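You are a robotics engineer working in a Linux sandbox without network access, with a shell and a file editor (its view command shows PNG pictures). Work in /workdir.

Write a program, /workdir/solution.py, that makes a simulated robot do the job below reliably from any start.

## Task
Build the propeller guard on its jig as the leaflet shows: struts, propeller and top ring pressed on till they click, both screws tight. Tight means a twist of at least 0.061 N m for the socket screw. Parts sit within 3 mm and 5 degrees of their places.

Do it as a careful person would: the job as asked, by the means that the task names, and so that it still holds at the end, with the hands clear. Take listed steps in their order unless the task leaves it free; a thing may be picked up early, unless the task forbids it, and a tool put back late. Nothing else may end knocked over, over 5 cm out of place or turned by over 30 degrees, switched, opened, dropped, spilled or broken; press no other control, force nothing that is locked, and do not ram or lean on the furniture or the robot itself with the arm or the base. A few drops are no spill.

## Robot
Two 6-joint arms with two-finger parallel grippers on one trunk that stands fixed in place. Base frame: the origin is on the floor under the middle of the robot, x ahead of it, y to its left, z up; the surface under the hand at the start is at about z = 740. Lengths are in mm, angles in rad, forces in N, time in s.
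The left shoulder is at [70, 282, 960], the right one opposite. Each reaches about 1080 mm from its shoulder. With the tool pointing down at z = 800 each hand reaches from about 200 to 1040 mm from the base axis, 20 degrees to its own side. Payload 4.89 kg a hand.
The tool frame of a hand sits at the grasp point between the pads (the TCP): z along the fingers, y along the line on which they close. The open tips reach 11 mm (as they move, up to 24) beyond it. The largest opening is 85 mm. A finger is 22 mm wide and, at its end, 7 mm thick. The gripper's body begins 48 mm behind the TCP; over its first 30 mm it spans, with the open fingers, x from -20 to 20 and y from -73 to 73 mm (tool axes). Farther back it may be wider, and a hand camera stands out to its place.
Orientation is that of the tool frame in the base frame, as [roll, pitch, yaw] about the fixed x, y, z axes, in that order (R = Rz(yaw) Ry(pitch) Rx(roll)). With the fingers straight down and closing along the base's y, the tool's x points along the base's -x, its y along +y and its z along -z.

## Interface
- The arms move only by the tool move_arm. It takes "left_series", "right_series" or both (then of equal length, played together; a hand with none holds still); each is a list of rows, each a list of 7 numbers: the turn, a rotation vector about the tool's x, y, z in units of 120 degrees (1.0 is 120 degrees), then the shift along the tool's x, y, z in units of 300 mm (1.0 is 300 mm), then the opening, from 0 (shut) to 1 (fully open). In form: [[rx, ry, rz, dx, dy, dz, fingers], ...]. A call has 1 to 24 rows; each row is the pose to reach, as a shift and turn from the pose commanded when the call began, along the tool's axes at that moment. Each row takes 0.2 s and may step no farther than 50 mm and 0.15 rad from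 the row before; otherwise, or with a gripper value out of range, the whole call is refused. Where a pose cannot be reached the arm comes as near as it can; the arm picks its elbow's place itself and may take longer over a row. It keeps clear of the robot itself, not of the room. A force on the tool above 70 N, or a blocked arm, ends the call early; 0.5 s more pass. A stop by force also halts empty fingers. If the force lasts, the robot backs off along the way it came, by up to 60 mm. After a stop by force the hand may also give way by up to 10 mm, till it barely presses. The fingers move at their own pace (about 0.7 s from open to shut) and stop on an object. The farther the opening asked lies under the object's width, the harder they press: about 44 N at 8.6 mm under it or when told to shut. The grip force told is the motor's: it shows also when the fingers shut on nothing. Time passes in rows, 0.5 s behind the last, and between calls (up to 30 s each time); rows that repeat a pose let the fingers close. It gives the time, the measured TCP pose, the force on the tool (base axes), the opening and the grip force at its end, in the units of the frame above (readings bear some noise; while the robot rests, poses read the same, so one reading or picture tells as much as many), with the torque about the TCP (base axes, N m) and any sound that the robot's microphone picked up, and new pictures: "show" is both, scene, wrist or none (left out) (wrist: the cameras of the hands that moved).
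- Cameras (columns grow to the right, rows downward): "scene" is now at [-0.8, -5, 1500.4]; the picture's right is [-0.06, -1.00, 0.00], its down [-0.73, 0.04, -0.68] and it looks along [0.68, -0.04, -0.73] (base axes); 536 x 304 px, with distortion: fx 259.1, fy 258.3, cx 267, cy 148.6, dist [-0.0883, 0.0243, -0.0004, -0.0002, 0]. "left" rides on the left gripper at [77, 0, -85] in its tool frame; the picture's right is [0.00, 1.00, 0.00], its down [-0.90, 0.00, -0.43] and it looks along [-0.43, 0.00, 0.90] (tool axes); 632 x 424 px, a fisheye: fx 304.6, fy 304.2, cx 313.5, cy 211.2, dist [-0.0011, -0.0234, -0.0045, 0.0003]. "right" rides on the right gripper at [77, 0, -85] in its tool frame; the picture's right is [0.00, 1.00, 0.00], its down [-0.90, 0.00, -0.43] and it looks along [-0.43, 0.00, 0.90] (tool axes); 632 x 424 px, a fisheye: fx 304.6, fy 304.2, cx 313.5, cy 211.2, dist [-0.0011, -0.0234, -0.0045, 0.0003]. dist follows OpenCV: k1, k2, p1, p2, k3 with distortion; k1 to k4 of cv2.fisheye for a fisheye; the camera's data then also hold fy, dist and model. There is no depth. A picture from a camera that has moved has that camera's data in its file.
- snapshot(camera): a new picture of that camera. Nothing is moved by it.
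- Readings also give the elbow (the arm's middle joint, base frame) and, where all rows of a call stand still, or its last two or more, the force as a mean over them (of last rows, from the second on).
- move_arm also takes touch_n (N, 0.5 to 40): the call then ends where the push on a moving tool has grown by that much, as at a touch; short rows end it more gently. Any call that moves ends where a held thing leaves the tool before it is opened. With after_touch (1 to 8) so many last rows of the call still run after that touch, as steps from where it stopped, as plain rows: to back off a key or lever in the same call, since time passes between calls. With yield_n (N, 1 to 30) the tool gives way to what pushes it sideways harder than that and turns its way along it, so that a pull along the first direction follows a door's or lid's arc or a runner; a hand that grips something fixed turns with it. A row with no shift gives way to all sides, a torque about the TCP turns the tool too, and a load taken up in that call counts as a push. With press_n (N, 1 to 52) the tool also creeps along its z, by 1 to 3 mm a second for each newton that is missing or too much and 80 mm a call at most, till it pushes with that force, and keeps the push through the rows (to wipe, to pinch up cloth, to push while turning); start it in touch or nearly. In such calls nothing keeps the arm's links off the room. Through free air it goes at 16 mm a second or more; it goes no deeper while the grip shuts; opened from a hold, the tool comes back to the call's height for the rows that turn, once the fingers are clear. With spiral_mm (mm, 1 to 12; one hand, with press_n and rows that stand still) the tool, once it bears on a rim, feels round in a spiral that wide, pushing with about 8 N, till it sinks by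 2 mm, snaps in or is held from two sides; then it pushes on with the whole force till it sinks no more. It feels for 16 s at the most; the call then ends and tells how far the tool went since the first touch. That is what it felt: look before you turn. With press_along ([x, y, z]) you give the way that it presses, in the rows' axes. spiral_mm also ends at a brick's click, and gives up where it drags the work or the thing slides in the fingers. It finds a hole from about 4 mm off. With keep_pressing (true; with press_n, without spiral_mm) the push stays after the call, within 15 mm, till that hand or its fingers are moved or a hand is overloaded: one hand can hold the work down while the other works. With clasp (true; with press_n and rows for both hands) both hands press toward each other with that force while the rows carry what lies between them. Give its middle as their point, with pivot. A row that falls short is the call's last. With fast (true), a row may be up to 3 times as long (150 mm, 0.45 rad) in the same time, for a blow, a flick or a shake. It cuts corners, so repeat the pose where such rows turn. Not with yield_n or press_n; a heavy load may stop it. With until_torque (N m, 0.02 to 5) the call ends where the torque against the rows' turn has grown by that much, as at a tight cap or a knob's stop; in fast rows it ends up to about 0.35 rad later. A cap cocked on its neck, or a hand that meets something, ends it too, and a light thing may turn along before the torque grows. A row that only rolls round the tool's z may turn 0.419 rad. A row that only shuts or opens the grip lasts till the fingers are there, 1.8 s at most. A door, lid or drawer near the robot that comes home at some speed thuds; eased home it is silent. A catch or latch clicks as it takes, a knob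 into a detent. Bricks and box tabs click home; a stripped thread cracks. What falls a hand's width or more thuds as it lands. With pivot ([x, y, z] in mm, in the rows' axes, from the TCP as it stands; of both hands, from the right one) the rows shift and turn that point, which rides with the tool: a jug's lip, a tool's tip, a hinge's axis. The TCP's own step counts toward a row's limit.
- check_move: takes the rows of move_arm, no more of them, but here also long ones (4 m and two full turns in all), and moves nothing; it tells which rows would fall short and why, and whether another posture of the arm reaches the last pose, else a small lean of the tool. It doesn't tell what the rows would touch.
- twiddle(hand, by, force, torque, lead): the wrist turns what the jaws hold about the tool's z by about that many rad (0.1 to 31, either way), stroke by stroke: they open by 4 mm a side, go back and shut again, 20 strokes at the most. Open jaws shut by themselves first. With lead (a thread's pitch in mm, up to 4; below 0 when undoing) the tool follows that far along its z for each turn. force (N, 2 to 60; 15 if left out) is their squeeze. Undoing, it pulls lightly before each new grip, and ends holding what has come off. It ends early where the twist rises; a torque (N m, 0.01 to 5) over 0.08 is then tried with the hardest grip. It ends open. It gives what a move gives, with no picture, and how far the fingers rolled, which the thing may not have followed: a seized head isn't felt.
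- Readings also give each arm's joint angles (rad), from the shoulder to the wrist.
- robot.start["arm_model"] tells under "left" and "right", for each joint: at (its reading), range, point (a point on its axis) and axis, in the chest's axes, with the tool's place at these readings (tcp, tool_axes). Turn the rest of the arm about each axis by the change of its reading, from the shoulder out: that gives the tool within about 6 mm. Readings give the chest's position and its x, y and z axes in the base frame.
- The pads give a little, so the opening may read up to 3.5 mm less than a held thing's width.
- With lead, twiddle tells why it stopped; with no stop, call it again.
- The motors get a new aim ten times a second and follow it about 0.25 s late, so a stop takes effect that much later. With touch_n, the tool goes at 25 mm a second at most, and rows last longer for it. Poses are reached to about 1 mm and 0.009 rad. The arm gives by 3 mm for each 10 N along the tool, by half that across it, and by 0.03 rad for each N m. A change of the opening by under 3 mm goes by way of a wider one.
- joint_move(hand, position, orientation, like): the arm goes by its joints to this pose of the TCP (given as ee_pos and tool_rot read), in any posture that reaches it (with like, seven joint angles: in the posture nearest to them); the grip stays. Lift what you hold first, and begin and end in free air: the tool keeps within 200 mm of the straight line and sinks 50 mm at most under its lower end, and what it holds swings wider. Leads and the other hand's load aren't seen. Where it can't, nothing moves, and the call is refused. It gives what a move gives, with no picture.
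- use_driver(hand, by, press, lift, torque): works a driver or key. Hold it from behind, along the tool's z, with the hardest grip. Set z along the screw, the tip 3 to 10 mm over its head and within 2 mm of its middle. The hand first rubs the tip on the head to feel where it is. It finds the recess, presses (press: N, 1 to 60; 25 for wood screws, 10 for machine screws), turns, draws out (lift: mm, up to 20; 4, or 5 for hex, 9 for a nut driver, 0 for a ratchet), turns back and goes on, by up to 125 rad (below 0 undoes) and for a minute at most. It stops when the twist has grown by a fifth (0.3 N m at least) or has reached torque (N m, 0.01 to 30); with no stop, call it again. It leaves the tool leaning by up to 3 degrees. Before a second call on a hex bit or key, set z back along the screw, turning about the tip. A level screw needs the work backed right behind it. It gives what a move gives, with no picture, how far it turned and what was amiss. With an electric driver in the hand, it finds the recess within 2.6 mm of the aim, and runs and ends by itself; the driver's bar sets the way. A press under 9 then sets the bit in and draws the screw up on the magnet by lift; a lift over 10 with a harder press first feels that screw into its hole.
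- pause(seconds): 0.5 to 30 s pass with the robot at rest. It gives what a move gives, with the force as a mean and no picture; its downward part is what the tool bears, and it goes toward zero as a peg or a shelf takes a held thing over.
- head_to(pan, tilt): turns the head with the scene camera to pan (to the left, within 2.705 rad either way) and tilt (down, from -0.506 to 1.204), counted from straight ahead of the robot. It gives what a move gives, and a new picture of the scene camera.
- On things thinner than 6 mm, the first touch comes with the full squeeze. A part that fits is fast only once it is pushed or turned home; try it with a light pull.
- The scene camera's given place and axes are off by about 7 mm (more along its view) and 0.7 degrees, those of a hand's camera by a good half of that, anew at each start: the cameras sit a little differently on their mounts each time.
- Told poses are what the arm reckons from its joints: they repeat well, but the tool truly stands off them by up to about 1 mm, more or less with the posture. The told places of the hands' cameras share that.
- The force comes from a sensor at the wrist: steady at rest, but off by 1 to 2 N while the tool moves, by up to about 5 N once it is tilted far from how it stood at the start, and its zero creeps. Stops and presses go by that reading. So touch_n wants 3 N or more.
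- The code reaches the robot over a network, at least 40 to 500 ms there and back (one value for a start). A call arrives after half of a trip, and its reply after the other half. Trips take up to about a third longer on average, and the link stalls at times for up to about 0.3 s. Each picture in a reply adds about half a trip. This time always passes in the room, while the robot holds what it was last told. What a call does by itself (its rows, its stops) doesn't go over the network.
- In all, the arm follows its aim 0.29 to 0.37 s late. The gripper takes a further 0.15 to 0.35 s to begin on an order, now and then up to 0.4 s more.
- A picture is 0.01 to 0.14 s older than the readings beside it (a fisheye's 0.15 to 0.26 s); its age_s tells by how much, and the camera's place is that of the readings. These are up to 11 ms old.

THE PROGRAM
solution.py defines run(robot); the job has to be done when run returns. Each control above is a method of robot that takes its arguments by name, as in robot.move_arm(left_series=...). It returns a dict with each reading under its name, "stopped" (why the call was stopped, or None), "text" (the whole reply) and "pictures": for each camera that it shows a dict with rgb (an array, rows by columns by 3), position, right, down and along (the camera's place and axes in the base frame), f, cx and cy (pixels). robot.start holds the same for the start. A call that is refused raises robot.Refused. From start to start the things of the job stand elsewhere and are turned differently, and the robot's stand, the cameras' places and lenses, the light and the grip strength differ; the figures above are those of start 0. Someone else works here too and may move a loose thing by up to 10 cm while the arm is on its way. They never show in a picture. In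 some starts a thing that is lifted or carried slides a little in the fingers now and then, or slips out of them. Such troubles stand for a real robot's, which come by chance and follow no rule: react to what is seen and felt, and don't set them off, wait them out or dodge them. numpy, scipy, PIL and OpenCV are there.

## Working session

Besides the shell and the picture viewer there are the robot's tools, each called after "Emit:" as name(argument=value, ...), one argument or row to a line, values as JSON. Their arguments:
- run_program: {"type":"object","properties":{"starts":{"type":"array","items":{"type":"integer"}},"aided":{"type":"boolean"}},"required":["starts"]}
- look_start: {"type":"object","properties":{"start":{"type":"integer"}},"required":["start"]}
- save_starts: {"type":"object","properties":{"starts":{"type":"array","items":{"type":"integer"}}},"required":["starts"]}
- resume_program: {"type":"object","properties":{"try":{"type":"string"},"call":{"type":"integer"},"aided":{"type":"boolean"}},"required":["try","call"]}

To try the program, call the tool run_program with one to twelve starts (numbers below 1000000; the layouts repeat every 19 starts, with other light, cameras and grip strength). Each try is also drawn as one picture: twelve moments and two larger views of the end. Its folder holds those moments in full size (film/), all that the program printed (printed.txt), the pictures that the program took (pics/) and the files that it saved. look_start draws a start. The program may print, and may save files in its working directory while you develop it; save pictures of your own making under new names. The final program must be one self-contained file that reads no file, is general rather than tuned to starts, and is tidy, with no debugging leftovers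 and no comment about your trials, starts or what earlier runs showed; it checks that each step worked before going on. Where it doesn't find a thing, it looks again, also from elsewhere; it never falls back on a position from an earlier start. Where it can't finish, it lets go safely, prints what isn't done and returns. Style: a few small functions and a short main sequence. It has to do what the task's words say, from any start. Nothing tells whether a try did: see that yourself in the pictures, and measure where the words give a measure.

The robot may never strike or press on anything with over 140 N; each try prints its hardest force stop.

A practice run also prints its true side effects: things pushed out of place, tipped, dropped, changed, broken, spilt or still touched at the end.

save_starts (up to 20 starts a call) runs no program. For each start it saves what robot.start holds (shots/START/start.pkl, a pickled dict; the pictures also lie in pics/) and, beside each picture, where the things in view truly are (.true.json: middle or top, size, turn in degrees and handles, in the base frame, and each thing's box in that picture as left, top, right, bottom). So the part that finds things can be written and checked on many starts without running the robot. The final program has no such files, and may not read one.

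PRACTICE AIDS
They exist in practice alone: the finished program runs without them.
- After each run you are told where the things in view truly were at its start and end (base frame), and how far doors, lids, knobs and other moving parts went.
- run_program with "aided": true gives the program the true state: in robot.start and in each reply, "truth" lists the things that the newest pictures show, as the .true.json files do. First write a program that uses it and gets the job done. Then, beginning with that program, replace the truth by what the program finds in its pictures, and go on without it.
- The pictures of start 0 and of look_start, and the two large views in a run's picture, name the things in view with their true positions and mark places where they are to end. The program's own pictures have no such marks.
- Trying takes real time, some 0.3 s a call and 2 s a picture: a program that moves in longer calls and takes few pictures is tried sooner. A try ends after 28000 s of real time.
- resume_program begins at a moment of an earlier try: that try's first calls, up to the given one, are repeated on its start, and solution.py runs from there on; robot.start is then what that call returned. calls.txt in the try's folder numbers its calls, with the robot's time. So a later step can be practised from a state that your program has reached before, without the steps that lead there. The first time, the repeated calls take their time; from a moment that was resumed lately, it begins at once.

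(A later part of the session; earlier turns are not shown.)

```bash
cd /workdir; cat src/e_hand.py src/f_bench.py
```

```text
# ---------------------------------------------------------------- arms

class Hand:
    """One arm with its gripper and camera. `aim` is the pose last commanded, `pose` the one measured."""

    def __init__(self, robot, name):
        self.robot, self.name, self.side = robot, name, 1 if name == "left" else -1
        self.shoulder = np.array([60.0, 420.0 * self.side, 960.0])
        self.opening, self.sounds, self.parked, self.hold = 85.0, "", False, None
        self.read(robot.start)
        self.aim, self.tare = self.pose, self.force
        self.mount = inv(self.pose) @ camera_pose(robot.start["pictures"][name])

    def read(self, reply):
        self.reply = reply
        self.pose = shift(*reply[self.name + "_ee_pos"])
        self.pose[:3, :3] = Rotation.from_euler("xyz", reply[self.name + "_tool_rot"]).as_matrix()
        self.force = np.array(reply[self.name + "_wrist_force"])
        self.torque = reply[self.name + "_wrist_torque"][2]
        self.width = reply[self.name + "_gripper_width"]
        self.sounds += "".join(line for line in reply.get("text", "").splitlines() if line.startswith("heard"))

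    def posture(self, pose):
        """Heading of the arm, stretch from shoulder to wrist, and twist of the last joint at this pose."""
        wrist = apply(pose, (0, 0, -242)) - self.shoulder
        heading = np.arctan2(wrist[1], wrist[0]) + self.side * np.arcsin(134 / max(norm(wrist[:2]), 135))
        across = np.array([-np.sin(heading), np.cos(heading), 0])
        link = np.cross(across, pose[:3, 2])
        link /= norm(link)
        joint = wrist + 100 * link
        return heading, norm(joint - across * (joint @ across)), np.arctan2(-link @ pose[:3, 1], link @ pose[:3, 0])

    def reaches(self, pose):
        _, stretch, twist = self.posture(pose)
        return 280 < stretch < 806 and abs(twist) < 2.85

    def within_reach(self, pose):
        """The pose, drawn toward the shoulder as far as needed."""
        back = (self.shoulder - pose[:3, 3]) * (1, 1, 0)
        while self.posture(pose)[1] > 795:
            pose = shift(*back * 5 / norm(back)) @ pose
        return pose

    def upright(self, place, twist=0.0):
        """The pose at this place with the fingers straight down and the last joint at this twist."""
        place = self.within_reach(shift(*place) @ DOWN)
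        return place @ spin(twist - self.posture(place)[2])

    def poking(self, point):
        """The pose with the shut fingertips on this point, leaning no more than the reach calls for."""
        across = np.cross(point - self.shoulder, (0, 0, 1))
        facing = shift(*-self.upright(point)[:3, 3]) @ self.upright(point) @ shift(z=-fingertip(0))
        poses = [frame(point, across * lean / norm(across)) @ facing for lean in np.arange(0, 0.6, 0.05)]
        return next((pose for pose in poses if self.reaches(raised(pose, LOW))), poses[-1])

    def coordinates(self, pose):
        """Place, lean and yaw of a pose; the yaw is counted within the range of the last joint."""
        axis = np.cross((0, 0, -1), pose[:3, 2])
        lean = axis * np.arccos(np.clip(-pose[2, 2], -1, 1)) / max(norm(axis), 1e-9)
        heading, _, twist = self.posture(pose)
        yaw = turn_of(frame(turn=-lean) @ pose @ DOWN)[2]
        return np.r_[pose[:3, 3], lean[:2], yaw + 2 * np.pi * round((heading - twist - yaw) / (2 * np.pi))]

    def path(self, goal, step):
        start, end = self.coordinates(self.aim), self.coordinates(goal)
        way = end - start
        count = int(max(norm(way[:3]) / step, (norm(way[3:5]) + abs(way[5])) / 0.14)) + 1
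        return [frame(c[:3], (c[3], c[4], 0)) @ spin(c[5]) @ DOWN for c in np.linspace(start, end, count + 1)[1:]]

    def play(self, poses, show=None, **options):
        """Runs through the poses. True if the touch, push or twist asked for ended the move."""
        self.parked = False
        while poses:
            batch, poses = poses[:22], poses[22:]
            steps = [inv(self.aim) @ pose for pose in batch]
            rows = [[*turn_of(s) * 1.5 / np.pi, *s[:3, 3] / 300, min(self.opening / 85, 1.0)] for s in steps]
            if show and not poses:
                options["show"] = show
            self.read(self.robot.move_arm(**{self.name + "_series": rows}, **options))
            self.aim, stopped = batch[-1], self.reply["stopped"]
            if stopped: note("stopped:", stopped[:150]) if "as was asked" not in stopped else None  #dbg
            if stopped:
                self.aim = self.pose
                if options.keys() - {"show"} and "left the tool" not in stopped:
                    return True
                raise Trouble(stopped)
            if "press_n" not in options and norm((self.pose - self.aim)[:3, 3]) > 20:
                note("OFF", self.pose[:3, 3], self.aim[:3, 3], self.reply["text"][:300])  #dbg
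                self.aim = self.pose
                raise Trouble("the arm falls short")
        return False

    def go(self, goal, step=45.0, hold=0, **options):
        return self.play(self.path(goal, step) + [goal] * hold, **options)

    def travel(self, goal, height=LOW):
        """Straight up, across at this height or more, and on to a point at LOW or more over the goal."""
        if self.aim[2, 3] < LOW - 1:
            self.go(raised(self.aim, LOW), step=25)
        for pose in (raised(self.aim, height), raised(goal, height)):
            if pose[2, 3] > LOW + 1 and not np.allclose(pose, self.aim, atol=1):
                self.go(self.within_reach(pose))
        self.go(raised(goal, LOW))

    def descend(self, goal):
        if self.go(goal, step=5, touch_n=7):
            raise Trouble("something is in the way")

    def press(self, force, way=(0, 0, 0), **options):
        """Pushes straight down with this force, and meanwhile slides this way."""
        places = np.linspace((0, 0, 0), way, 22 if any(way) else 8)
        self.play([shift(*place) @ self.aim for place in places], press_n=force, press_along=list(-self.aim[2, :3]), **options)
        self.aim = shift(z=-GIVE * self.load()) @ self.pose

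    def load(self):
        """Upward force on the tool, beyond what it read when last at rest in free air."""
        return self.force[2] - self.tare[2]

    def unload(self):
        if self.load() > 2:
            self.go(shift(z=GIVE * (self.load() - 1)) @ self.aim)

    def grips(self, grasp):
        return self.opening == 0 and -4.5 < self.width - grasp.width < 2.5

    def fingers(self, opening):
        self.opening = opening
        self.play([self.aim] * 5)

    def settle(self, goal, **options):
        """Moves through free air, comes to rest and trims the dead reckoning by the measured pose."""
        self.go(goal, hold=6, **options)
        self.tare, error = self.force, inv(self.aim) @ self.pose
        gain = 1.0 if norm(error[:3, 3]) > 1.5 or norm(turn_of(error)) > 0.015 else 0.3
        self.aim = self.aim @ frame(gain * error[:3, 3], gain * turn_of(error))

    def look(self, goal=None):
        """A picture from this pose in free air, or from where the tool stands."""
        if goal is None:
            self.play([self.aim] * 3, show="wrist")
        else:
            self.settle(goal, show="wrist")
        log_view(self)  #dbg
        return View(self.reply["pictures"][self.name], self)

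    def park(self):
        if not self.parked:
            self.travel(self.upright((470, 570 * self.side, 1050)), HIGH)
            self.parked = True


# ---------------------------------------------------------------- the bench and what lies on it

@dataclass(eq=False)
class Item:
    part: Part
    pose: np.ndarray
    lost: bool = False
    tries: int = 0

    def middle(self):
        return apply(self.pose, self.part.middle)

    def pieces(self):
        return self.part.at(self.pose)

    def rests(self, ways, slack=0.1):
        """Whether it stands or lies on the table in one of these ways."""
        return any(abs(tilt_of(self.pose) - tilt_of(way)) + abs((self.pose - way)[2, 3] - TABLE) / 50 < slack for way in ways)


def find_jig(robot):
    """Rough pose of the lower ring, from the head camera."""
    for pan in (0.0, 0.3, -0.3):
        view = View(robot.head_to(pan=pan, tilt=0.82)["pictures"]["scene"])
        score, poses = next(Area([view], (400, -450), (1000, 450), 4).search(LOWER_RING))
        if score > 0.4:
            return poses[0]
    raise Trouble("the jig is nowhere to be seen")


def calibrate(hand, rough):
    """Looks at the lower ring from all sides, to find both the ring and the true mount of the hand's camera."""
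    hand.travel(hand.upright((*rough[:2, 3], HIGH), -2.7))
    views = [hand.look(hand.within_reach(hand.upright((*rough[:2, 3], TABLE + height), twist) @ shift(y=aside)))
             for twist, height, aside in ((-2.6, 190, 0), (-1.3, 200, 45), (0, 160, -45), (1.3, 170, 45), (2.6, 200, -45))]
    ring = next(Area(views, rough[:2, 3] - 200, rough[:2, 3] + 200, 4).search(LOWER_RING))[1][0]

    def poses(x):
        return ring @ shift(*x[:2]) @ spin(x[2]), [view.tool @ hand.mount @ frame(x[3:6], x[6:]) for view in views]

    x, shares = fit_edges(LOWER_RING, views, poses, np.repeat((10, 0.1, 8, 0.01), (2, 1, 3, 3)), (14, 10, 7, 5, 3, 2))
    note("calibrate", hand.name, poses(x)[0][:3, 3], x[2] * 1000, np.array(shares))  #dbg
    if np.median(shares) < 0.7:
        raise Trouble("the lower ring does not show clearly")
    ring, cameras = poses(x)
    for view, camera in zip(views, cameras):
        view.pose = camera
    hand.mount = hand.mount @ frame(x[3:6], x[6:])
    return ring, views


def variants(part, pose, views):
    """The poses that a hint may stand for, each with the doubt in its lean and a bonus for being likely."""
    if Item(part, pose).rests(part.rests, 1e-6):
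        return [(pose, part.wobble, 0)]
    pose = swing_key(pose, views) if part is KEY else pose
    poses = [pose, pose @ frame(2 * part.middle, (np.pi, 0, 0))][:1 + (part in (STRUT, SCREW))]
    levels = [level for level in (0, 8) if abs(part.span(pose)[0] - level) < 12]
    return [(pose, 0.15, 0) for pose in poses] + [(part.laid(pose, level), 0.01, 0.1) for pose in poses for level in levels]


def sunk(part, pose, jig):
    """Whether the part would stick in the table or in the jig's wood."""
    corners = apply(inv(jig) @ pose, part.corners)
    floor = np.where(norm(corners[:, :2], axis=1) < 110, -4, TABLE - jig[2, 3] - 1.2 - 0.01 * part.radius)
    return (corners[:, 2] < floor).any()


def identify(area, part, count, hints, jig):
    """The likeliest of the hinted places of such parts in the area, each with how sure it is."""
    found = []
    for score, pose in ((score, pose) for score, poses in hints if score > 0.25 for pose in poses):
        middle, fits = apply(pose, [part.middle]), []
        views = sorted((view for view in area.views if view.index(view.project(middle))[2][0]),
                       key=lambda view: norm(view.pose[:3, 3] - middle))[:4]
        for (start, wobble, bonus), reaches in product(variants(part, pose, views) if views else (),
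                                                       [FINE, WIDE][:1 + (score > 0.6)]):
            pose, share = refine(part, start, views, (3, 3, 30 * wobble, wobble, wobble, 0.1), reaches)
            fits += [(share + bonus, share, pose)] * (not sunk(part, pose, jig))
        if fits:
            _, share, pose = max(fits, key=lambda fit: fit[0])
            pose = rolled_level(pose) if part.turns > 20 and tilt_of(pose) > 0.5 else pose
            found.append((score ** 2 * share, Item(part, cradle_outward(pose, area.views) if part is MIDDLE_RING else pose)))
            log_fit("identify", found[-1][1], views, score, share)  #dbg
    found.sort(key=lambda pair: -pair[0])
    return [(sureness, item) for k, (sureness, item) in enumerate(found)
            if all(norm(item.middle() - better.middle()) > 20 for _, better in found[:k])][:count]


def disc(radius):
    return cv2.getStructuringElement(cv2.MORPH_ELLIPSE, (2 * round(radius / CELL) + 1,) * 2)


class Bench:
    """Knows the jig, the parts on it (`built`), the parts about it (`loose`) and how high all else stands."""

    def __init__(self, robot):
        self.robot, self.hands = robot, [Hand(robot, "left"), Hand(robot, "right")]
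        self.loose, self.built, self.last_grasp = [], [], None

    def use(self, hand):
        for other in self.hands:
            if other is not hand:
                other.park()

    def handiest(self, item):
        """The hand that is best placed to look at the item."""
        hand = min(self.hands, key=lambda hand: norm(hand.shoulder - item.middle()) + 150 * hand.parked)
        self.use(hand)
        return hand

    def in_guard(self, item):
        return norm((item.middle() - self.jig[:3, 3])[:2]) < 145

    def last_is_loose(self):
        """Whether the part that was built in last can simply be lifted off again."""
        return 7 < len(self.built) < 12

    def get_bearings(self):
        self.use(None)
        self.jig, views = find_jig(self.robot), []
        for hand in self.hands:
            self.use(hand)
            self.jig, seen = calibrate(hand, self.jig)
            views += seen + self.sweep(hand, 0)
        self.loose, self.built = [], [Item(LOWER_RING, self.jig)]
        area = self.area(views)
        self.map_heights(area)
        self.take_stock(area)
        key = next((item for item in self.loose if item.part is KEY), None)
        if key is None:
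            raise Trouble("the key is nowhere to be seen")
        self.holder = shift(*key.pose[:2, 3], TABLE + 5) @ spin(turn_of(key.pose)[2])

    def sweep(self, hand, aside):
        """Pictures of the hand's own half of the table."""
        self.use(hand)
        spots = np.array([(30, 130), (-150, 110), (-260, 220), (-260, 370), (-130, 460), (30, 430), (0, 280), (150, 220)]) + aside
        poses = [hand.within_reach(shift(*self.jig[:2, 3] + spot * (1, hand.side), HIGH) @ DOWN) for spot in spots]
        hand.travel(poses[0])
        return [hand.look(pose) for pose in poses]

    def area(self, views):
        return Area(views, self.jig[:2, 3] - (290, 620), self.jig[:2, 3] + (340, 620), CELL)

    def known(self, without):
        """The colour and the shape of the jig's wood and of each item."""
        items = [item for item in self.loose + self.built if item is not without and not item.lost]
        wood_screws = [apply(self.jig, rod(3, -1, 1, x, y)) for x, y, _ in apply(spin(-np.pi / 4), circle(60, 0, 3))]
        return [(WARM, [apply(self.jig, rod(117, -8, 0))]), (METAL, wood_screws),
                *((item.part.marks[0][0], item.pieces()) for item in items)]

    def search_table(self, part, aside):
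        """Looks over the whole table for the parts of this kind that are not built in yet."""
        self.loose = [item for item in self.loose if item.part is not part]
        area = self.area([view.without(self.known(None)) for hand in self.hands for view in self.sweep(hand, aside)])
        missing = KIT[part] - sum(item.part is part for item in self.built)
        hints = [*area.search(part, 2 * missing + 3, part.rests),
                 *area.search(part, 2 * missing + 3, part.fallen, self.within(area, self.skyline(None)) > 2)]
        self.loose += [item for sureness, item in identify(area, part, missing + 1, hints, self.jig) if sureness > 0.05]
        self.loose.append(Item(part, self.jig, lost=True))

    def map_heights(self, area):
        """Heights of all that stands on the table. Wide things, like the leaflet, are taken to lean back."""
        self.grid, self.heights = area.grid, np.full(area.grid.shape[:2], 300, np.float32)
        self.carve(area.views)
        self.table = np.zeros(self.heights.shape, np.uint8)
        cv2.fillConvexPoly(self.table, cv2.convexHull(cv2.findNonZero(np.uint8(self.heights == 0))), 1)
        self.table = cv2.erode(self.table, disc(30))
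        self.heights *= self.table
        solid, ahead = self.heights > 0, self.grid[..., 0]
        depth = ahead - np.maximum.accumulate(np.where(solid, 0, ahead), 0)
        wide = cv2.dilate(cv2.erode(np.uint8(solid), disc(20)), disc(40)) > 0
        self.heights[wide] = np.minimum(self.heights, 5 + 2 * depth)[wide]
        self.heights[norm(self.grid - self.jig[:2, 3], axis=2) < 120] = self.jig[2, 3] - TABLE

    def take_stock(self, area):
        """Finds the loose parts and takes them out of the map of heights."""
        for part, count in KIT.items():
            crowded = cv2.dilate(self.relief(self.loose), disc(8)) > 0
            found = identify(area, part, count + 2, area.search(part, 2 * count + 3), self.jig)
            self.loose += [item for sureness, item in found
                           if sureness > 0.08 and not (count > 1 and crowded[tuple(self.cells(item.middle()[None])[0])])][:count]
        for item in self.loose:
            self.clear_under(item)

    def clear_under(self, item):
        low, high = item.part.span(item.pose)
        under = cv2.dilate(self.relief([item]), disc(3 + 0.12 * high)) > 0
        under &= norm(self.grid - self.jig[:2, 3], axis=2) > 120
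        self.heights[under] = np.minimum(self.heights[under], low if low > 3 else 0)

    def carve(self, views):
        """Lowers each cell's height to the level at which some view sees the bare table through it."""
        spots, heights = self.grid.reshape(-1, 2), self.heights.reshape(-1)
        for view, level in product(views, np.r_[0:30:2, 30:120:10, 120:300:30]):
            cells = np.flatnonzero(heights > level)
            row, column, seen = view.index(view.project(np.c_[spots[cells], np.full(len(cells), TABLE + level)]))
            heights[cells[seen & (view.colours[row, column, GREEN] > 0.9)]] = level

    def cells(self, points):
        return np.clip(np.rint((points[:, :2] - self.grid[0, 0]) / CELL), 0, np.array(self.heights.shape) - 1).astype(np.int32)

    def relief(self, items):
        """Heights of these items over the table, cell by cell."""
        heights = np.zeros_like(self.heights)
        for piece in sorted((piece for item in items for piece in item.pieces()), key=lambda piece: piece[:, 2].max()):
            cv2.fillConvexPoly(heights, cv2.convexHull(self.cells(piece)[:, ::-1].copy()), piece[:, 2].max() - TABLE)
        return heights

    def skyline(self, without):
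        return np.maximum(self.heights, self.relief([item for item in self.loose + self.built if item is not without and not item.lost]))

    def way_out(self, item):
        """The level move that draws the item from under the parts that are built in over it."""
        roof, away = self.relief(self.built[7:]), (item.middle() - self.jig[:3, 3]) * (1, 1, 0)
        for distance in range(0, 90, 15):
            way = away * distance / max(norm(away), 1)
            heights = self.relief([Item(item.part, shift(*way) @ item.pose)])
            if not ((heights > 0) & (roof > heights + 20)).any():
                return way
        return np.zeros(3)

    def inspect(self, hand, item):
        """Takes a close look at the item. If it does not show, or if it fell, looks from more sides and round about."""
        self.use(hand)
        part, spot, views, hand.opening = item.part, item.middle()[:2], [], 85.0
        plain = not item.lost and item.rests(part.rests + part.fallen, 0.3 if part is PROPELLER else 0.1)
        height = LOW + 0.4 * part.radius * (not plain)
        for twists, reach in (((-0.9, 0.9), 20), ((2.4, -2.4), 130)):
            poses = [hand.upright((*spot, height + reach / 5), twist) for twist in twists]
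            hand.travel(poses[0], height)
            views += [hand.look(pose) for pose in poses]
            found = (plain or reach > 20) and self.spot(item, views, reach)
            if found:
                item.pose, item.lost = found.pose, False
                self.loose = [other for other in self.loose if other is item or other.part is not part or KIT[part] > 1]
                self.carve(views)
                if item.rests(part.rests):
                    self.clear_under(item)
                return True
        self.loose = [other for other in self.loose if other is not item]
        note("inspect failed", item.part.name, item.middle())  #dbg
        return False

    def spot(self, item, views, reach):
        """What these views show of the item within this reach of where it is believed to be."""
        log_bench(self, item, views, reach)  #dbg
        part, spot, known = item.part, item.middle()[:2], self.known(item)
        others = [other for other in self.loose + self.built if other is not item and other.part is part and not other.lost]
        area = Area([view.without(known) for view in views], spot - reach - part.radius, spot + reach + part.radius, CELL)
        hints = list(area.search(part, 3, part.fallen if reach == 20 and item.rests(part.fallen) else part.rests))
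        least = 0.22 if reach == 20 else 0.45 if part is SCREW else 0.3
        if reach > 20:
            fixtures = cv2.dilate(self.heights * (norm(self.grid - self.jig[:2, 3], axis=2) > 120), disc(2))
            hints += area.rummage(part, 4, self.within(area, fixtures), self.within(area, self.skyline(item)))
        for sureness, found in identify(area, part, 3, hints, self.jig):
            note("   spot", part.name, found.middle(), np.degrees(tilt_of(found.pose)), sureness, len(views))  #dbg
            if (sureness > least and norm(found.middle()[:2] - spot) < 1.2 * reach
                    and all(norm(other.middle() - found.middle()) > 12 for other in others)):
                return found

    def within(self, area, heights):
        return heights[tuple(self.cells(area.grid.reshape(-1, 2)).T)].reshape(area.grid.shape[:2])

    def correction(self, view, clutter=()):
        """The move that takes the jig from where it is believed to be to where this view shows it."""
        anchor = self.built[0 if len(self.built) < 8 else 7]
        others = [piece for item in self.built if item is not anchor for piece in item.pieces()] + list(clutter)
        pose, share = refine(anchor.part, anchor.pose, [view], (0.5, 0.5, 0.1, 0.001, 0.001, 0.005), others=others)
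        log_fit("anchor", Item(anchor.part, pose), [view], share, (pose - anchor.pose)[:3, 3], turn_of(pose @ inv(anchor.pose)) * 1000)  #dbg
        return pose @ inv(anchor.pose) if share > 0.4 else np.eye(4)

    def sits(self, hand, item):
        """Whether the item is seen to be where it was put."""
        part, hand.opening = item.part, 85.0
        twists = sorted((-0.9, 0.9), key=lambda twist: abs(twist - hand.posture(hand.aim)[2]))
        poses = [hand.upright((*item.middle()[:2], LOW), twist) for twist in twists]
        hand.travel(poses[0])
        views = [hand.look(pose) for pose in poses]
        if part is SCREW:
            pose, share = refine(SCREW_HEAD, item.pose, views, (1, 1, 0.3, 0.01, 0.01, 0.01))
        else:
            fits = [refine(part, item.pose, views, (2, 2, 2, 0.03, 0.03, 0.05), reaches) for reaches in (FINE, WIDE)]
            pose, share = fits[int(fits[1][1] > fits[0][1] + 0.1)]
        log_fit("shows", Item(part, pose), views, share, (pose - item.pose)[:3, 3], turn_of(inv(item.pose) @ pose) * 1000)  #dbg
        return share > 0.3 and norm((pose - item.pose)[:3, 3]) < (6 if part is KEY else 2.8)

    def check(self, hold):
        """Makes sure that the item which was just let go sits on its target."""
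        if not self.sits(hold.hand, Item(hold.part, hold.target)):
            self.loose.append(Item(hold.part, hold.target, lost=True))
            raise Trouble(f"the {hold.part.name} does not sit right")
```

```bash
cd /workdir; cat src/g_plan.py
```

```text
# ---------------------------------------------------------------- choosing a grasp

@cache
def hand_points(grasp):
    """Points that fill the gripper, its camera and the wrist, in the tool frame."""
    boxes = hand_boxes(grasp.width, grasp.opening) + [box(60, 98, -22, 22, -122, -78), box(-55, -20, -25, 25, -127, -80),
                                                      box(20, 60, -22, 22, -122, -90), box(-30, 30, -37, 37, -160, -90),
                                                      box(-40, 40, -40, 40, -290, -160)]
    lattices = [[np.linspace(a, b, int((b - a) / pitch) + 2) for a, b in zip(corners.min(0), corners.max(0))]
                for corners in boxes for pitch in [4 if corners[:, 2].max() > -10 else 9]]
    return np.concatenate([np.stack(np.meshgrid(*axes), 3).reshape(-1, 3) for axes in lattices])


@dataclass
class Plan:
    """The item, counted as turned by `turn` about its axis, is taken with the tool at `pick` and brought to `target`."""
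    cost: float
    hand: Hand
    grasp: Grasp
    turn: float
    pick: np.ndarray
    target: np.ndarray = None


class Planner:
    """Weighs the ways to move an item by the room that they leave and by the strain on the arm."""

    def __init__(self, bench, item, coming=()):
        self.bench, self.item, self.skyline = bench, item, np.maximum(bench.skyline(item), bench.relief(coming))
        self.margins = [(cost, TABLE + 1 + cv2.dilate(self.skyline + (self.skyline > 0) * np.float32(margin / 3), disc(margin)))
                        for cost, margin in ((0, 10), (1, 6), (2.5, 4), (5, 2))]

    def cost(self, hand, grasp, tool):
        lean = tilt_of(tool @ DOWN)
        if lean > 0.95 or not (hand.reaches(tool) and hand.reaches(raised(tool, LOW))):
            return np.inf
        points, (_, stretch, twist) = apply(tool, hand_points(grasp)), hand.posture(raised(tool, LOW))
        cells = tuple(self.bench.cells(points).T)
        room = next((cost for cost, heights in self.margins if (points[:, 2] > heights[cells]).all()), np.inf)
        return room + 3 * lean + max(stretch - 770, 0) / 15 + 0.05 * twist ** 2

    def ways(self, hand, grasp, pose):
        """The possible ways to hold the part at this pose, as (cost, turn about its axis, twist of the wrist)."""
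        turns = np.arange(self.item.part.turns) * 2 * np.pi / self.item.part.turns
        tools = [pose @ spin(turn) @ grasp.tool for turn in turns]
        costs = [self.cost(hand, grasp, tool) for tool in tools]
        return [(cost, turn, hand.posture(tool)[2]) for cost, turn, tool in zip(costs, turns, tools) if cost < np.inf]

    def direct(self, target, pose=None):
        """The best plan that brings the item straight to the target, from its own pose or this one, if there is any."""
        plans, pose = [], self.item.pose if pose is None else pose
        for hand, grasp in product(self.bench.hands, self.item.part.grasps):
            picks = self.ways(hand, grasp, pose) if grasp.exact else []
            places = self.ways(hand, grasp, shift(z=self.item.part.drop - 1) @ target) if picks else []
            if places:
                cost, start, end = min((a + b + 0.15 * abs(first - last), start, end)
                                       for (a, start, first), (b, end, last) in product(picks, places))
                plans.append(Plan(cost + grasp.cost + hand.parked, hand, grasp, start, pose @ spin(start) @ grasp.tool,
                                  target @ spin(end)))
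        return min(plans, key=lambda plan: plan.cost, default=None)

    def resting_place(self, hold, target):
        """A level pose for the held item on a free spot of the table, turned so that it can go on to the target."""
        bench, hand, part, jig = self.bench, hold.hand, self.item.part, self.bench.jig[:2, 3]
        rests = [rest @ spin(2 * np.pi * k / part.turns) for rest in part.rests[:1] + part.fallen for k in range(part.turns)
                 if part.span(shift(z=TABLE) @ rest)[0] < 2]
        level = min(rests, key=lambda rest: tilt_of(rest @ hold.grasp.tool @ DOWN) + 0.2 * tilt_of(rest))
        level = level @ hold.grasp.tool @ hold.inside
        level = shift(*-apply(level, part.middle)[:2], -part.span(level)[0]) @ level
        free = (self.skyline == 0) & (bench.table > 0) & (norm(bench.grid - jig, axis=2) > 160)
        room = cv2.distanceTransform(np.uint8(free), cv2.DIST_L2, 5)[::10, ::10].ravel() * CELL
        spots = bench.grid[::10, ::10].reshape(-1, 2)
        costs = norm(spots - jig - (-60, 200 * hand.side), axis=1) + 10 * np.maximum(max(part.radius + 20, 55) - room, 0)
        places = (shift(*spot) @ spin(yaw) @ level for spot in spots[np.argsort(costs)[:150]] for yaw in np.arange(8) * np.pi / 4)
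        choices = []
        for place in places:
            cost = self.cost(hand, hold.grasp, shift(z=3) @ place @ inv(hold.inside))
            if cost < np.inf:
                onward = target is not None and self.direct(target, place) or self.aside(place)
                choices.append((cost + 0.1 * len(choices) + (onward.cost + 9 * (onward.target is None) if onward else 99), place))
            if len(choices) == 16:
                break
        if not choices:
            raise Trouble(f"there is no free place for the {part.name}")
        return min(choices, key=lambda choice: choice[0])[1]

    def aside(self, pose=None):
        """The best plan that merely moves the item to a free place, where it can be taken anew."""
        part, pose = self.item.part, self.item.pose if pose is None else pose
        if part is PROPELLER:  # its round hub can be taken from straight above even where it lies aslant
            pivot = shift(*apply(pose, part.middle))
            pose = pivot @ frame(turn=np.cross(pose[:3, 2], (0, 0, 1))) @ inv(pivot) @ pose
        plans = [Plan(cost + grasp.cost + hand.parked, hand, grasp, turn, pose @ spin(turn) @ grasp.tool)
                 for hand, grasp in product(self.bench.hands, part.grasps) for cost, turn, _ in self.ways(hand, grasp, pose)]
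        return min(plans, key=lambda plan: plan.cost, default=None)

    def rake(self):
        """The best plan that rolls the lying item away from what hems it in, under the shut fingertips."""
        crowding, plans = gaussian_filter(np.minimum(self.skyline, 60), 12) + 0.01, []
        floor, yaw = max(self.item.part.span(self.item.pose)[0], 0), np.arctan2(*self.item.pose[1::-1, 2])
        for piece, side, hand, grasp in product(self.item.pieces(), (1, -1), self.bench.hands, RAKES):
            heading = shift(*piece.mean(0)[:2], piece[:, 2].max()) @ spin(yaw + side * np.pi / 2)
            track = tuple(self.bench.cells(apply(heading, spokes(range(0, 24, 4), (0,), 0))).T)
            start, end = (heading @ shift(x) @ grasp.tool for x in (0, 2 * (10 - grasp.aside)))
            cost = self.cost(hand, grasp, start) + self.cost(hand, grasp, end) + 30 * crowding[track][-1] / crowding[track][0]
            if cost < np.inf and self.skyline[track][2:].max() < floor + 2:
                plans.append(Plan(cost + grasp.cost, hand, grasp, 0, start, end))
        return min(plans, key=lambda plan: plan.cost, default=None)
```

```bash
cd /workdir; cat src/h_work.py
```

```text
# ---------------------------------------------------------------- taking and placing

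class Hold:
    """An item that a hand takes and carries. `inside` is its pose in the tool frame."""

    def __init__(self, bench, item, plan):
        self.bench, self.item, self.part, self.hand, self.grasp = bench, item, item.part, plan.hand, plan.grasp
        item.pose = item.pose @ spin(plan.turn)
        self.inside = self.as_taken = inv(plan.pick) @ item.pose
        self.target, bench.last_grasp = plan.target, plan.grasp
        note("plan", item.part.name, plan.hand.name, plan.cost, plan.grasp.point, plan.grasp.lean, np.degrees(tilt_of(plan.pick @ DOWN)), "aside" if plan.target is None else np.degrees(tilt_of(plan.target @ plan.grasp.tool @ DOWN)))  #dbg

    def take(self):
        hand, item = self.hand, self.item
        tool = item.pose @ inv(self.inside)
        over = apply(item.pose, self.part.corners)[:, 2].max() - apply(tool, hand_points(self.grasp))[:, 2].min() + 12
        self.bench.use(hand)
        hand.opening = self.grasp.opening
        hand.travel(tool, TABLE + self.part.span(item.pose)[1] + 40)
        hand.descend(shift(z=over) @ tool)
        view = hand.look(shift(z=over) @ tool)
        pose, share = refine(self.part, item.pose, [view], (1, 1, 0.3, 0.004, 0.004, 0.02))
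        log_fit("take", Item(self.part, pose), [view], share, (pose - item.pose)[:3, 3])  #dbg
        if share < 0.3:
            raise Trouble(f"the {self.part.name} is not where it was")
        item.pose = self.origin = pose
        hand.descend(pose @ inv(self.inside))
        hand.settle(hand.aim)
        hand.fingers(0)
        note("grip", self.part.name, hand.width, hand.force, (inv(hand.aim) @ hand.pose)[:3, 3])  #dbg
        if not hand.grips(self.grasp):
            raise Trouble(f"the fingers missed the {self.part.name}")
        self.bench.loose.remove(item)
        hand.hold, hand.sounds = self, ""
        hand.go(shift(z=20) @ hand.aim, step=8)
        way = self.bench.way_out(item)
        if way.any():
            hand.descend(shift(*way) @ hand.aim)
        return self

    def carry(self, target):
        """Brings the part over the target, clear of all that stands there."""
        tool, corners = target @ inv(self.inside), self.part.corners
        hang = max(pose[2, 3] - apply(pose @ self.inside, corners)[:, 2].min() for pose in (tool, self.hand.aim))
        below = self.bench.skyline(None)[cv2.dilate(self.bench.relief([Item(self.part, target)]), disc(6)) > 0].max()
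        self.hover = max(TABLE + below + 12 - apply(target, corners)[:, 2].min(), 15)
        self.hand.travel(shift(z=self.hover) @ tool, CLEAR + hang)
        self.hand.go(shift(z=self.hover) @ tool, step=5, touch_n=4)

    def measure(self, *views):
        """Finds how the part sits between the fingers; it may have slid down or swung round."""
        part, tool = self.part, views[0].tool
        if not self.hand.grips(self.grasp):
            raise Trouble(f"the {part.name} has slipped out")
        if part is SCREW:  # it mirrors its surroundings and shows no outline between the fingers
            return
        start, pivot = tool @ self.as_taken, tool @ shift(*apply(self.as_taken, self.grasp.point))
        longest = min(fingertip(self.grasp.width) - apply(self.as_taken, part.corners)[:, 2].min(), 34)
        firm = (0.2, 0.4, 0.6, 0.002, 0.002, part.loose_turn)
        fits = [refine(part, shift(z=-slide) @ start, views, firm, pivot=pivot) for slide in np.arange(0, longest, 2.5)]
        pose, share = max(fits, key=lambda fit: fit[1] + 0.1 * (fit is fits[0]))
        swung, better = refine(part, pose, views, (1, 0.5, 3, 0.02, 0.1, 0.1), WIDE, pivot)
        if better > share + 0.3 and part not in (STRUT, KEY):
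            pose, share = swung, better
        change = inv(pivot) @ pose @ inv(start) @ pivot  #dbg
        log_fit("held", Item(part, pose), views, share, fits[0][1], better, change[:3, 3], turn_of(change) * 1000)  #dbg
        if share > 0.3:
            self.inside = inv(tool) @ pose

    def gauge(self):
        """Measures how the key leans between the fingers, by its tip against the plain table where it was taken."""
        hand, place = self.hand, (*self.origin[:2, 3], HIGH)
        hand.travel(hand.upright(place, 0.8), HIGH)
        first, second = (hand.look(hand.upright(place, twist)) for twist in (0.8, -0.8))
        second.pose = first.pose
        self.measure(first, second)
        pose, pivot = first.tool @ self.inside, first.tool @ shift(*apply(self.inside, self.grasp.point))
        pose, _ = refine(KEY_SHAFT, pose, [first, second], (0.01, 0.01, 0.01, 0.01, 0.03, 0.001), WIDE[1:], pivot,
                         KEY.at(pose)[1:])
        self.inside = self.as_taken = inv(first.tool) @ pose
        note("gauge", self.inside[:3, 3], apply(self.inside, KEY.middle), _)  #dbg

    def aim(self, target):
        """Looks at the part and at what it goes onto. Gives the tool pose that puts the part on the target."""
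        view = self.hand.look(shift(z=self.hover) @ target @ inv(self.inside))
        self.measure(view)
        return self.bench.correction(view, self.part.at(view.tool @ self.inside)) @ target @ inv(self.inside)

    def slid(self):
        return (self.inside @ self.grasp.tool)[2, 3]

    def gap(self, target):
        return (self.hand.pose @ self.inside - target)[2, 3]

    def clicked(self):
        return "snap" in self.hand.sounds

    def seat(self):
        """Feels the part down into its place, and presses it on if it has to click."""
        hand, part = self.hand, self.part
        self.carry(self.target)
        for miss in MISSES[:5]:
            tool = shift(*miss) @ self.aim(self.target)
            if not self.clicked():
                hand.settle(shift(z=hand.aim[2, 3] - tool[2, 3]) @ tool)
                touched = hand.go(shift(z=-3 - self.slid()) @ tool, step=3, hold=2, touch_n=4)
                note("touch", part.name, touched, self.gap(self.target), hand.force, hand.sounds)  #dbg
            if not self.clicked() if part.clicks else part is SCREW and self.gap(self.target) > part.drop:
                hand.press(16 if part.clicks else 5, spiral_mm=2.5)
                note("pressed", self.gap(self.target), hand.force, hand.sounds, hand.reply["stopped"])  #dbg
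            if not part.clicks and self.gap(self.target) > part.drop:
                self.measure(hand.look())
            if self.clicked() if part.clicks else self.gap(self.target) <= part.drop:
                return self.release()
            hand.go(shift(z=self.hover) @ tool, step=5)
        raise Trouble(f"the {part.name} does not go in")

    def put_down(self, target):
        self.carry(target)
        self.hand.go(shift(z=-25) @ target @ inv(self.inside), step=2, touch_n=3)
        self.release()
        self.bench.loose.append(self.item)

    def release(self):
        hand = self.hand
        self.item.pose, hand.hold = hand.pose @ self.inside, None
        hand.unload()
        hand.fingers(self.grasp.opening)
        hand.go(shift(z=20) @ hand.aim, step=8)
        hand.travel(hand.aim)


def recover(bench):
    """After a mishap: puts down what a hand still holds, notes where a lost part fell, and lifts the hands."""
    if bench.last_grasp:
        bench.last_grasp.cost += 1 if bench.last_grasp.exact else 3
    for hand in bench.hands:
        hold = hand.hold
        try:
            if hold and hand.grips(hold.grasp):
                usual = Item(hold.part, hold.origin).rests(hold.part.rests)
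                hold.put_down(hold.origin if usual else Planner(bench, hold.item).resting_place(hold, hold.target))
        except Trouble as trouble:
            print("While putting down:", trouble)
        if hand.hold:
            bench.loose.append(Item(hold.part, hand.pose @ hold.inside, lost=True))
        if not hand.parked:
            hand.hold = None
            hand.fingers(min(hand.width + 12, 85))
            hand.travel(hand.aim)


def sightings(bench, part, target):
    """The loose parts of this kind, one by one and freshly looked at; when none is left, it searches the table."""
    for aside in (0, 30, None):
        items = [item for item in bench.loose if item.part is part]
        for item in sorted(items, key=lambda item: (item.tries, not item.lost, item.rests(part.rests), item.middle()[1])):
            item.tries += 1
            planner = Planner(bench, item)
            plan = not item.lost and (planner.direct(target) or planner.aside())
            if bench.inspect(plan.hand if plan else bench.handiest(item), item):
                yield item
        if aside is not None:
            bench.search_table(part, aside)


def rake(bench, item):
    """Rolls a lying item out of a tight spot, if the fingertips can get at it, and looks where it has got to."""
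    plan = tilt_of(item.pose) > 1 and Planner(bench, item).rake()
    note("rake", item.part.name, plan and (plan.cost, plan.pick[:3, 3], (plan.target - plan.pick)[:3, 3]))  #dbg
    if not plan:
        return False
    hand, way = plan.hand, (plan.target - plan.pick)[:3, 3]
    bench.use(hand)
    hand.opening = 0.0
    hand.travel(plan.pick)
    hand.descend(shift(z=8) @ plan.pick)
    hand.settle(hand.aim)
    hand.go(shift(z=-4) @ plan.pick, step=2, touch_n=3)
    hand.press(4, way)
    note("raked", (hand.pose - plan.target)[:3, 3], hand.force - hand.tare)  #dbg
    hand.travel(hand.aim)
    item.pose, item.lost = shift(*way / 2) @ item.pose, True
    return bench.inspect(hand, item)


def move_aside(bench, item, target=None):
    """Lays the item on a free spot, or rolls it toward one, and looks at it there. False if there is no room for that."""
    plan = Planner(bench, item).aside()
    if not plan:
        return rake(bench, item)
    hold = Hold(bench, item, plan)
    place = Planner(bench, item).resting_place(hold, target)
    hold.take().put_down(place)
    return bench.inspect(plan.hand, item)


def open_guard(bench):
    """Takes off the parts that merely lie in their places, to get at a screw beneath them."""
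    bench.loose = [item for item in bench.loose if item.part is not SCREW]
    while bench.last_is_loose():
        item = bench.built.pop()
        bench.loose.append(item)
        move_aside(bench, item, item.pose)
    bench.loose.append(Item(SCREW, bench.jig, lost=True))


def fetch(bench, part, target):
    """Takes a part in such a way that it can go to the target; if need be, by way of a free place."""
    for item in sightings(bench, part, target):
        for _ in range(TRIES):
            plan = Planner(bench, item).direct(target)
            if plan:
                return Hold(bench, item, plan).take()
            if not move_aside(bench, item, target):
                break
    if part is SCREW and bench.last_is_loose():
        open_guard(bench)
        raise Trouble("a screw may have fallen into the guard")
    raise Hopeless(f"no {part.name} can be found and taken")


def clear_guard(bench):
    """After a fall: finds the part, gets it out of the guard, and sees whether the parts there still sit."""
    for item in [item for item in bench.loose if item.lost]:
        found = bench.inspect(bench.handiest(item), item) and len(bench.built) > 6
        for _ in range(TRIES):
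            found = found and bench.in_guard(item) and move_aside(bench, item)
    while bench.last_is_loose() and not bench.sits(bench.handiest(bench.built[-1]), bench.built[-1]):
        bench.loose.append(bench.built.pop())
        bench.loose[-1].lost = True


def persist(bench, step, *arguments):
    """Does a step, and does it anew after a mishap."""
    for _ in range(TRIES):
        try:
            if any(item.lost for item in bench.loose):
                clear_guard(bench)
            return step(bench, *arguments)
        except (Trouble, bench.robot.Refused) as trouble:
            print("Trying again:", trouble)
            note("TROUBLE", trouble)  #dbg
            recover(bench)
    raise Hopeless("too many mishaps")


def fit(bench, count):
    """Fits the parts in their order till so many are in, and checks each by its click or by sight."""
    while len(bench.built) <= count:
        part, place = STEPS[len(bench.built) - 1]
        hold = fetch(bench, part, bench.jig @ place)
        try:
            hold.seat()
        except Trouble:
            if not hold.clicked():
                raise
            hold.release()
        if not hold.clicked():
            bench.check(hold)
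        bench.built.append(Item(part, hold.target))
        if sum(item.part is part for item in bench.built) == KIT[part]:
            bench.loose = [item for item in bench.loose if item.part is not part]


def make_room(bench):
    """Moves the parts aside that could hardly be taken any more once those before them are built in."""
    for item in [item for item in bench.loose if item.part is not KEY and norm(item.middle() - bench.jig[:3, 3]) < 260]:
        earlier = list(takewhile(lambda step: step[0] is not item.part, STEPS))
        now = Planner(bench, item).aside()
        later = Planner(bench, item, [Item(part, bench.jig @ place) for part, place in earlier]).aside()
        if now and (not later or later.cost > now.cost + 3) and bench.inspect(now.hand, item):
            move_aside(bench, item, bench.jig @ STEPS[len(earlier)][1])


# ---------------------------------------------------------------- the key and the top ring

def hold_key(bench):
    hold = next((hand.hold for hand in bench.hands if hand.hold), None)
    if hold is None:
        hold = fetch(bench, KEY, bench.holder)
        hold.gauge()
    return hold


def return_key(bench):
    hold = hold_key(bench)
    hold.seat()
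    bench.check(hold)
    bench.loose.append(Item(KEY, hold.target))


def draw_out(hand, idle):
    """Takes the twist off the key and lifts it out of the screw's head, with a wiggle so that it does not stick."""
    start = hand.aim @ spin(-0.1)
    for miss in MISSES[1:6] / 2:
        wiggle = [shift(*miss[:2], 1.5 * k) @ start @ spin(0.05 * (-1) ** k) for k in range(8)]
        hand.play([start] + wiggle + [shift(z=12) @ start] * 3)
        note("   out", hand.force - hand.tare, hand.torque - idle)  #dbg
        if hand.load() > -1.8:
            return
        hand.go(start, step=3)
        start = start @ spin(np.clip(idle - hand.torque, -0.08, 0.08))
    hand.hold = None
    raise Hopeless("the key sticks in the screw")


def turn_key(hold, key, start, end, **options):
    """Turns the key about its shaft under a light push. The angles count from the pose `key`."""
    key = shift(z=(hold.hand.aim @ hold.inside - key)[2, 3]) @ key
    angles = np.r_[np.linspace(start, end, int((end - start) / 0.14) + 2)[1:], end, end]
    return hold.hand.play([key @ spin(-angle) @ inv(hold.inside) for angle in angles], press_n=4, **options)


def stroke(hold, head):
    """Sets the key on the head and turns it by five sixths. Gives whether it sank in and the lasting twist it met."""
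    hand = hold.hand
    key = head @ spin(hand.posture(head @ inv(hold.inside))[2] + STROKE / 2)
    if norm((hand.aim @ hold.inside - head)[:2, 3]) > 10:
        hold.carry(key)
    hold.hover = 10
    key = hold.aim(key) @ hold.inside
    hand.settle(shift(z=hold.hover) @ key @ inv(hold.inside))
    idle, angle, twist = hand.torque, 0.0, 0.0
    on_head = hand.go(shift(z=-9) @ key @ inv(hold.inside), step=2, hold=2, touch_n=3)
    touch = -hold.gap(head)
    while on_head and twist < TIGHT and angle < STROKE and turn_key(hold, key, angle, STROKE, until_torque=0.1):
        angle = hand.posture(hand.aim)[2] + STROKE / 2 + 0.12
        turn_key(hold, key, angle - 0.12, angle)
        twist = hand.torque - idle
        note("   confirm", angle, twist, hold.gap(head))  #dbg
    hand.aim[2, 3] = hand.pose[2, 3] - GIVE * hand.load()
    depth = -hold.gap(head)
    note("  stroke touch", touch, "end", depth, "twist", hand.torque - idle, "F", hand.force - hand.tare, "q6", hand.posture(hand.pose)[2], "slid", hold.slid(), hand.sounds)  #dbg
    draw_out(hand, idle)
    return touch < 6.5 and depth > min(touch + 1.5, 5), twist


def tighten(bench, place):
    """Turns one screw till it is tight. Where the key does not sink into the head, it tries beside that spot."""
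    head, offsets, misses = bench.jig @ place @ shift(z=21), np.r_[MISSES[1:6], MISSES[1:]], 0
    for _ in range(26):
        hold = hold_key(bench)
        if hold.grasp.lean or hold.slid() > 9:
            return_key(bench)
            continue
        sank, twist = stroke(hold, shift(*offsets[misses % len(offsets)]) @ head)
        if twist > TIGHT:
            return
        misses += not sank
        if not sank and misses % 5 == 0:
            hold.gauge()
    raise Trouble("a screw does not get tight")


def press_top_ring(bench):
    """Presses the caps down with shut fingers, crosswise, till the ring clicks."""
    hand = min(bench.hands, key=lambda hand: hand.parked)
    for force, hole in product((20, 28), HOLES[[0, 3, 1, 4, 2, 5]]):
        if "snap" in hand.sounds:
            return
        hand.opening = 0.0
        tool = hand.poking(apply(bench.built[-1].pose, (*hole, 13)))
        hand.travel(tool)
        hand.settle(shift(z=12) @ tool)
        hand.go(shift(z=-4) @ tool, step=3, touch_n=4)
        first = (hand.pose - tool)[2, 3]  #dbg
        hand.press(force)
        note("cap", hole, first, (hand.pose - tool)[2, 3], hand.force, hand.sounds)  #dbg
        hand.travel(hand.aim)
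    raise Trouble("the top ring does not click")
```

```bash
cd /workdir; cat src/y_debug.py src/z_main.py; cat dev/ed.py dev/build.py dev/states.py
```

```text
import pickle, time  #dbg
np.set_printoptions(precision=2, suppress=True, linewidth=200)  #dbg
LOG, TAG = [], [""]  #dbg
def note(*a):  #dbg
    with open("notes.txt", "a") as f: print("[%d]" % len(LOG), *[np.round(x, 2) if isinstance(x, (float, np.floating)) else x for x in a], file=f)  #dbg
def log_view(hand):  #dbg
    d = dict(hand.reply["pictures"][hand.name], pose=hand.pose, mount=hand.mount, side=hand.name, width=hand.width, tag=TAG[0], truth=hand.reply.get("truth"), time=hand.reply["time"], joints=hand.reply[hand.name + "_joint angles"])  #dbg
    LOG.append(1)  #dbg
    with open("log.pkl", "ab") as f: pickle.dump(d, f)  #dbg
def log_fit(what, item, views, *a):  #dbg
    if what != "identify": note(what, item.part.name, item.middle().round(1), *a)  #dbg
    with open("fits.pkl", "ab") as f: pickle.dump((what, item.part.name, item.pose, [getattr(v, "number", None) for v in views], a), f)  #dbg
def log_bench(b, item, views, reach):  #dbg
    pack = lambda i: (i.part.name, i.pose, i.lost, i is item)  #dbg
    d = dict(jig=b.jig, heights=b.heights.astype(np.float16), table=b.table, grid0=b.grid[0, 0], loose=[pack(i) for i in b.loose], built=[pack(i) for i in b.built], views=[v.number for v in views], reach=reach)  #dbg
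    if reach > 20 or not item.rests(item.part.rests):  #dbg
        with open("bench.pkl", "ab") as f: pickle.dump(d, f)  #dbg


# ---------------------------------------------------------------- the job

STRUT_PLACES = [shift(x, y, 3.5) for x, y in sorted(HOLES.tolist(), key=lambda hole: hole[1])]
SCREW_PLACES = [shift(29, 0, 56.5), shift(-29, 0, 56.5)]
STEPS = ([(STRUT, place) for place in STRUT_PLACES]
         + [(MIDDLE_RING, shift(z=42.5)), (TUBE, frame((0, -66, 56.5), (np.pi / 2, 0, 0))), (CLAMP, shift(z=57.5))]
         + [(SCREW, place) for place in SCREW_PLACES]
         + [(PROPELLER, frame((0, 0, 91.5), (0, 0, np.pi / 2))), (TOP_RING, shift(z=104.5))])
FITTINGS = [(f"fit the {part.name}", fit, count) for count, (part, _) in enumerate(STEPS, 1)]
TASKS = [("find the parts", Bench.get_bearings), ("make room", make_room), *FITTINGS[:-2],
         *[("tighten the screw", tighten, place) for place in SCREW_PLACES], ("put the key back", return_key),
         *FITTINGS[-2:], ("press the top ring on", press_top_ring)]


def run(robot):
    bench, tasks = Bench(robot), list(TASKS)
    try:
        while tasks:
            persist(bench, *tasks[0][1:])
            tasks.pop(0)
    except Hopeless as reason:
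        print(f"Giving up, as {reason}. Not done:", ", ".join(task[0] for task in tasks))
        recover(bench)
    bench.use(None)
def sub(f,a,b,n=1):
    f='/workdir/src/'+f; s=open(f).read(); assert s.count(a)>=1,(f,a); open(f,'w').write(s.replace(a,b,n))
def between(f,a,b,new):
    f='/workdir/src/'+f; s=open(f).read(); i=s.index(a); j=s.index(b,i) if b else len(s); open(f,'w').write(s[:i]+new+s[j:])
A,B,C,E,F,G,H,Z='a_geometry.py b_parts.py c_sight.py e_hand.py f_bench.py g_plan.py h_work.py z_main.py'.split()
import glob,sys
def source(final=False, skip=()):
    s=''.join(open(f).read() for f in sorted(glob.glob('/workdir/src/*.py')) if not any(k in f for k in skip))
    if final: s=''.join(l for l in s.splitlines(True) if not l.rstrip().endswith('#dbg')).rstrip()+'\n'
    return s
if __name__=='__main__':
    s=source('final' in sys.argv)
    if 'final' not in sys.argv: s+=open('/workdir/dev/states.py').read()
    if 'drop' in sys.argv:
        s+='\nDROP_SPEC = %s\n'%sys.argv[sys.argv.index('drop')+1]+open('/workdir/dev/harness.py').read()
    open('/workdir/solution.py','w').write(s)

# practice harness: saves the bench before each step, or takes it up from such a file (STATE)
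import traceback
CALLS = [0, 1100]
class Counting:
    def __init__(self, robot): self._r = robot; self.start = robot.start; self.Refused = robot.Refused
    def __getattr__(self, name):
        f = getattr(self._r, name)
        def g(*a, **k):
            CALLS[0] += 1
            if CALLS[0] > CALLS[1]: raise SystemError("call cap")
            return f(*a, **k)
        return g
_P = {p.name: p for p in [*KIT, LOWER_RING]}
def save_state(b, name):
    pack = lambda i: (i.part.name, i.pose, i.lost, i.tries)
    d = dict(call=CALLS[0], jig=b.jig, holder=b.holder, heights=b.heights, table=b.table, grid=b.grid.astype(np.float32), loose=[pack(i) for i in b.loose], built=[pack(i) for i in b.built],
             hands=[dict(mount=h.mount, parked=h.parked, opening=h.opening, aim=h.aim, tare=h.tare, sounds=h.sounds) for h in b.hands])
    pickle.dump(d, open("state_%s.pkl" % name, "wb")); note("STATE", name, CALLS[0])
def load_state(robot, path):
    d = pickle.load(open(path, "rb")); b = Bench.__new__(Bench); b.robot = robot; b.last_grasp = None; b.hands = []; CALLS[0] = d["call"]
    for n, s in zip(("left", "right"), d["hands"]):
        h = Hand.__new__(Hand); h.robot, h.name, h.side = robot, n, 1 if n == "left" else -1
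        h.shoulder = np.array([60.0, 420.0 * h.side, 960.0]); h.hold = None; h.__dict__.update(s); h.read(robot.start); b.hands.append(h)
    b.jig, b.holder, b.heights, b.table, b.grid = d["jig"], d["holder"], d["heights"], d["table"], d["grid"].astype(float)
    b.loose = [Item(_P[n], p, l, t) for n, p, l, t in d["loose"]]; b.built = [Item(_P[n], p, l, t) for n, p, l, t in d["built"]]
    return b
_persist0 = persist
def persist(bench, step, *arguments):
    if step in (fit, tighten) and not any(h.hold for h in bench.hands): save_state(bench, len(bench.built) if step is fit else "key")
    return _persist0(bench, step, *arguments)
_run = run
def run(robot):
    _run(Counting(robot))
```

```bash
cd /workdir; ls; ls tries | tail -12; for s in 69 60; do echo == $s; tail -n 75 tries/040_start$s/notes.txt | cut -c1-190; done
```

```text
dev
pics
runs
shots
solution.py
src
start0
== 69
== 60ls: cannot access 'tries': No such file or directory
tail: cannot open 'tries/040_start69/notes.txt' for reading: No such file or directory
tail: cannot open 'tries/040_start60/notes.txt' for reading: No such file or directory
```

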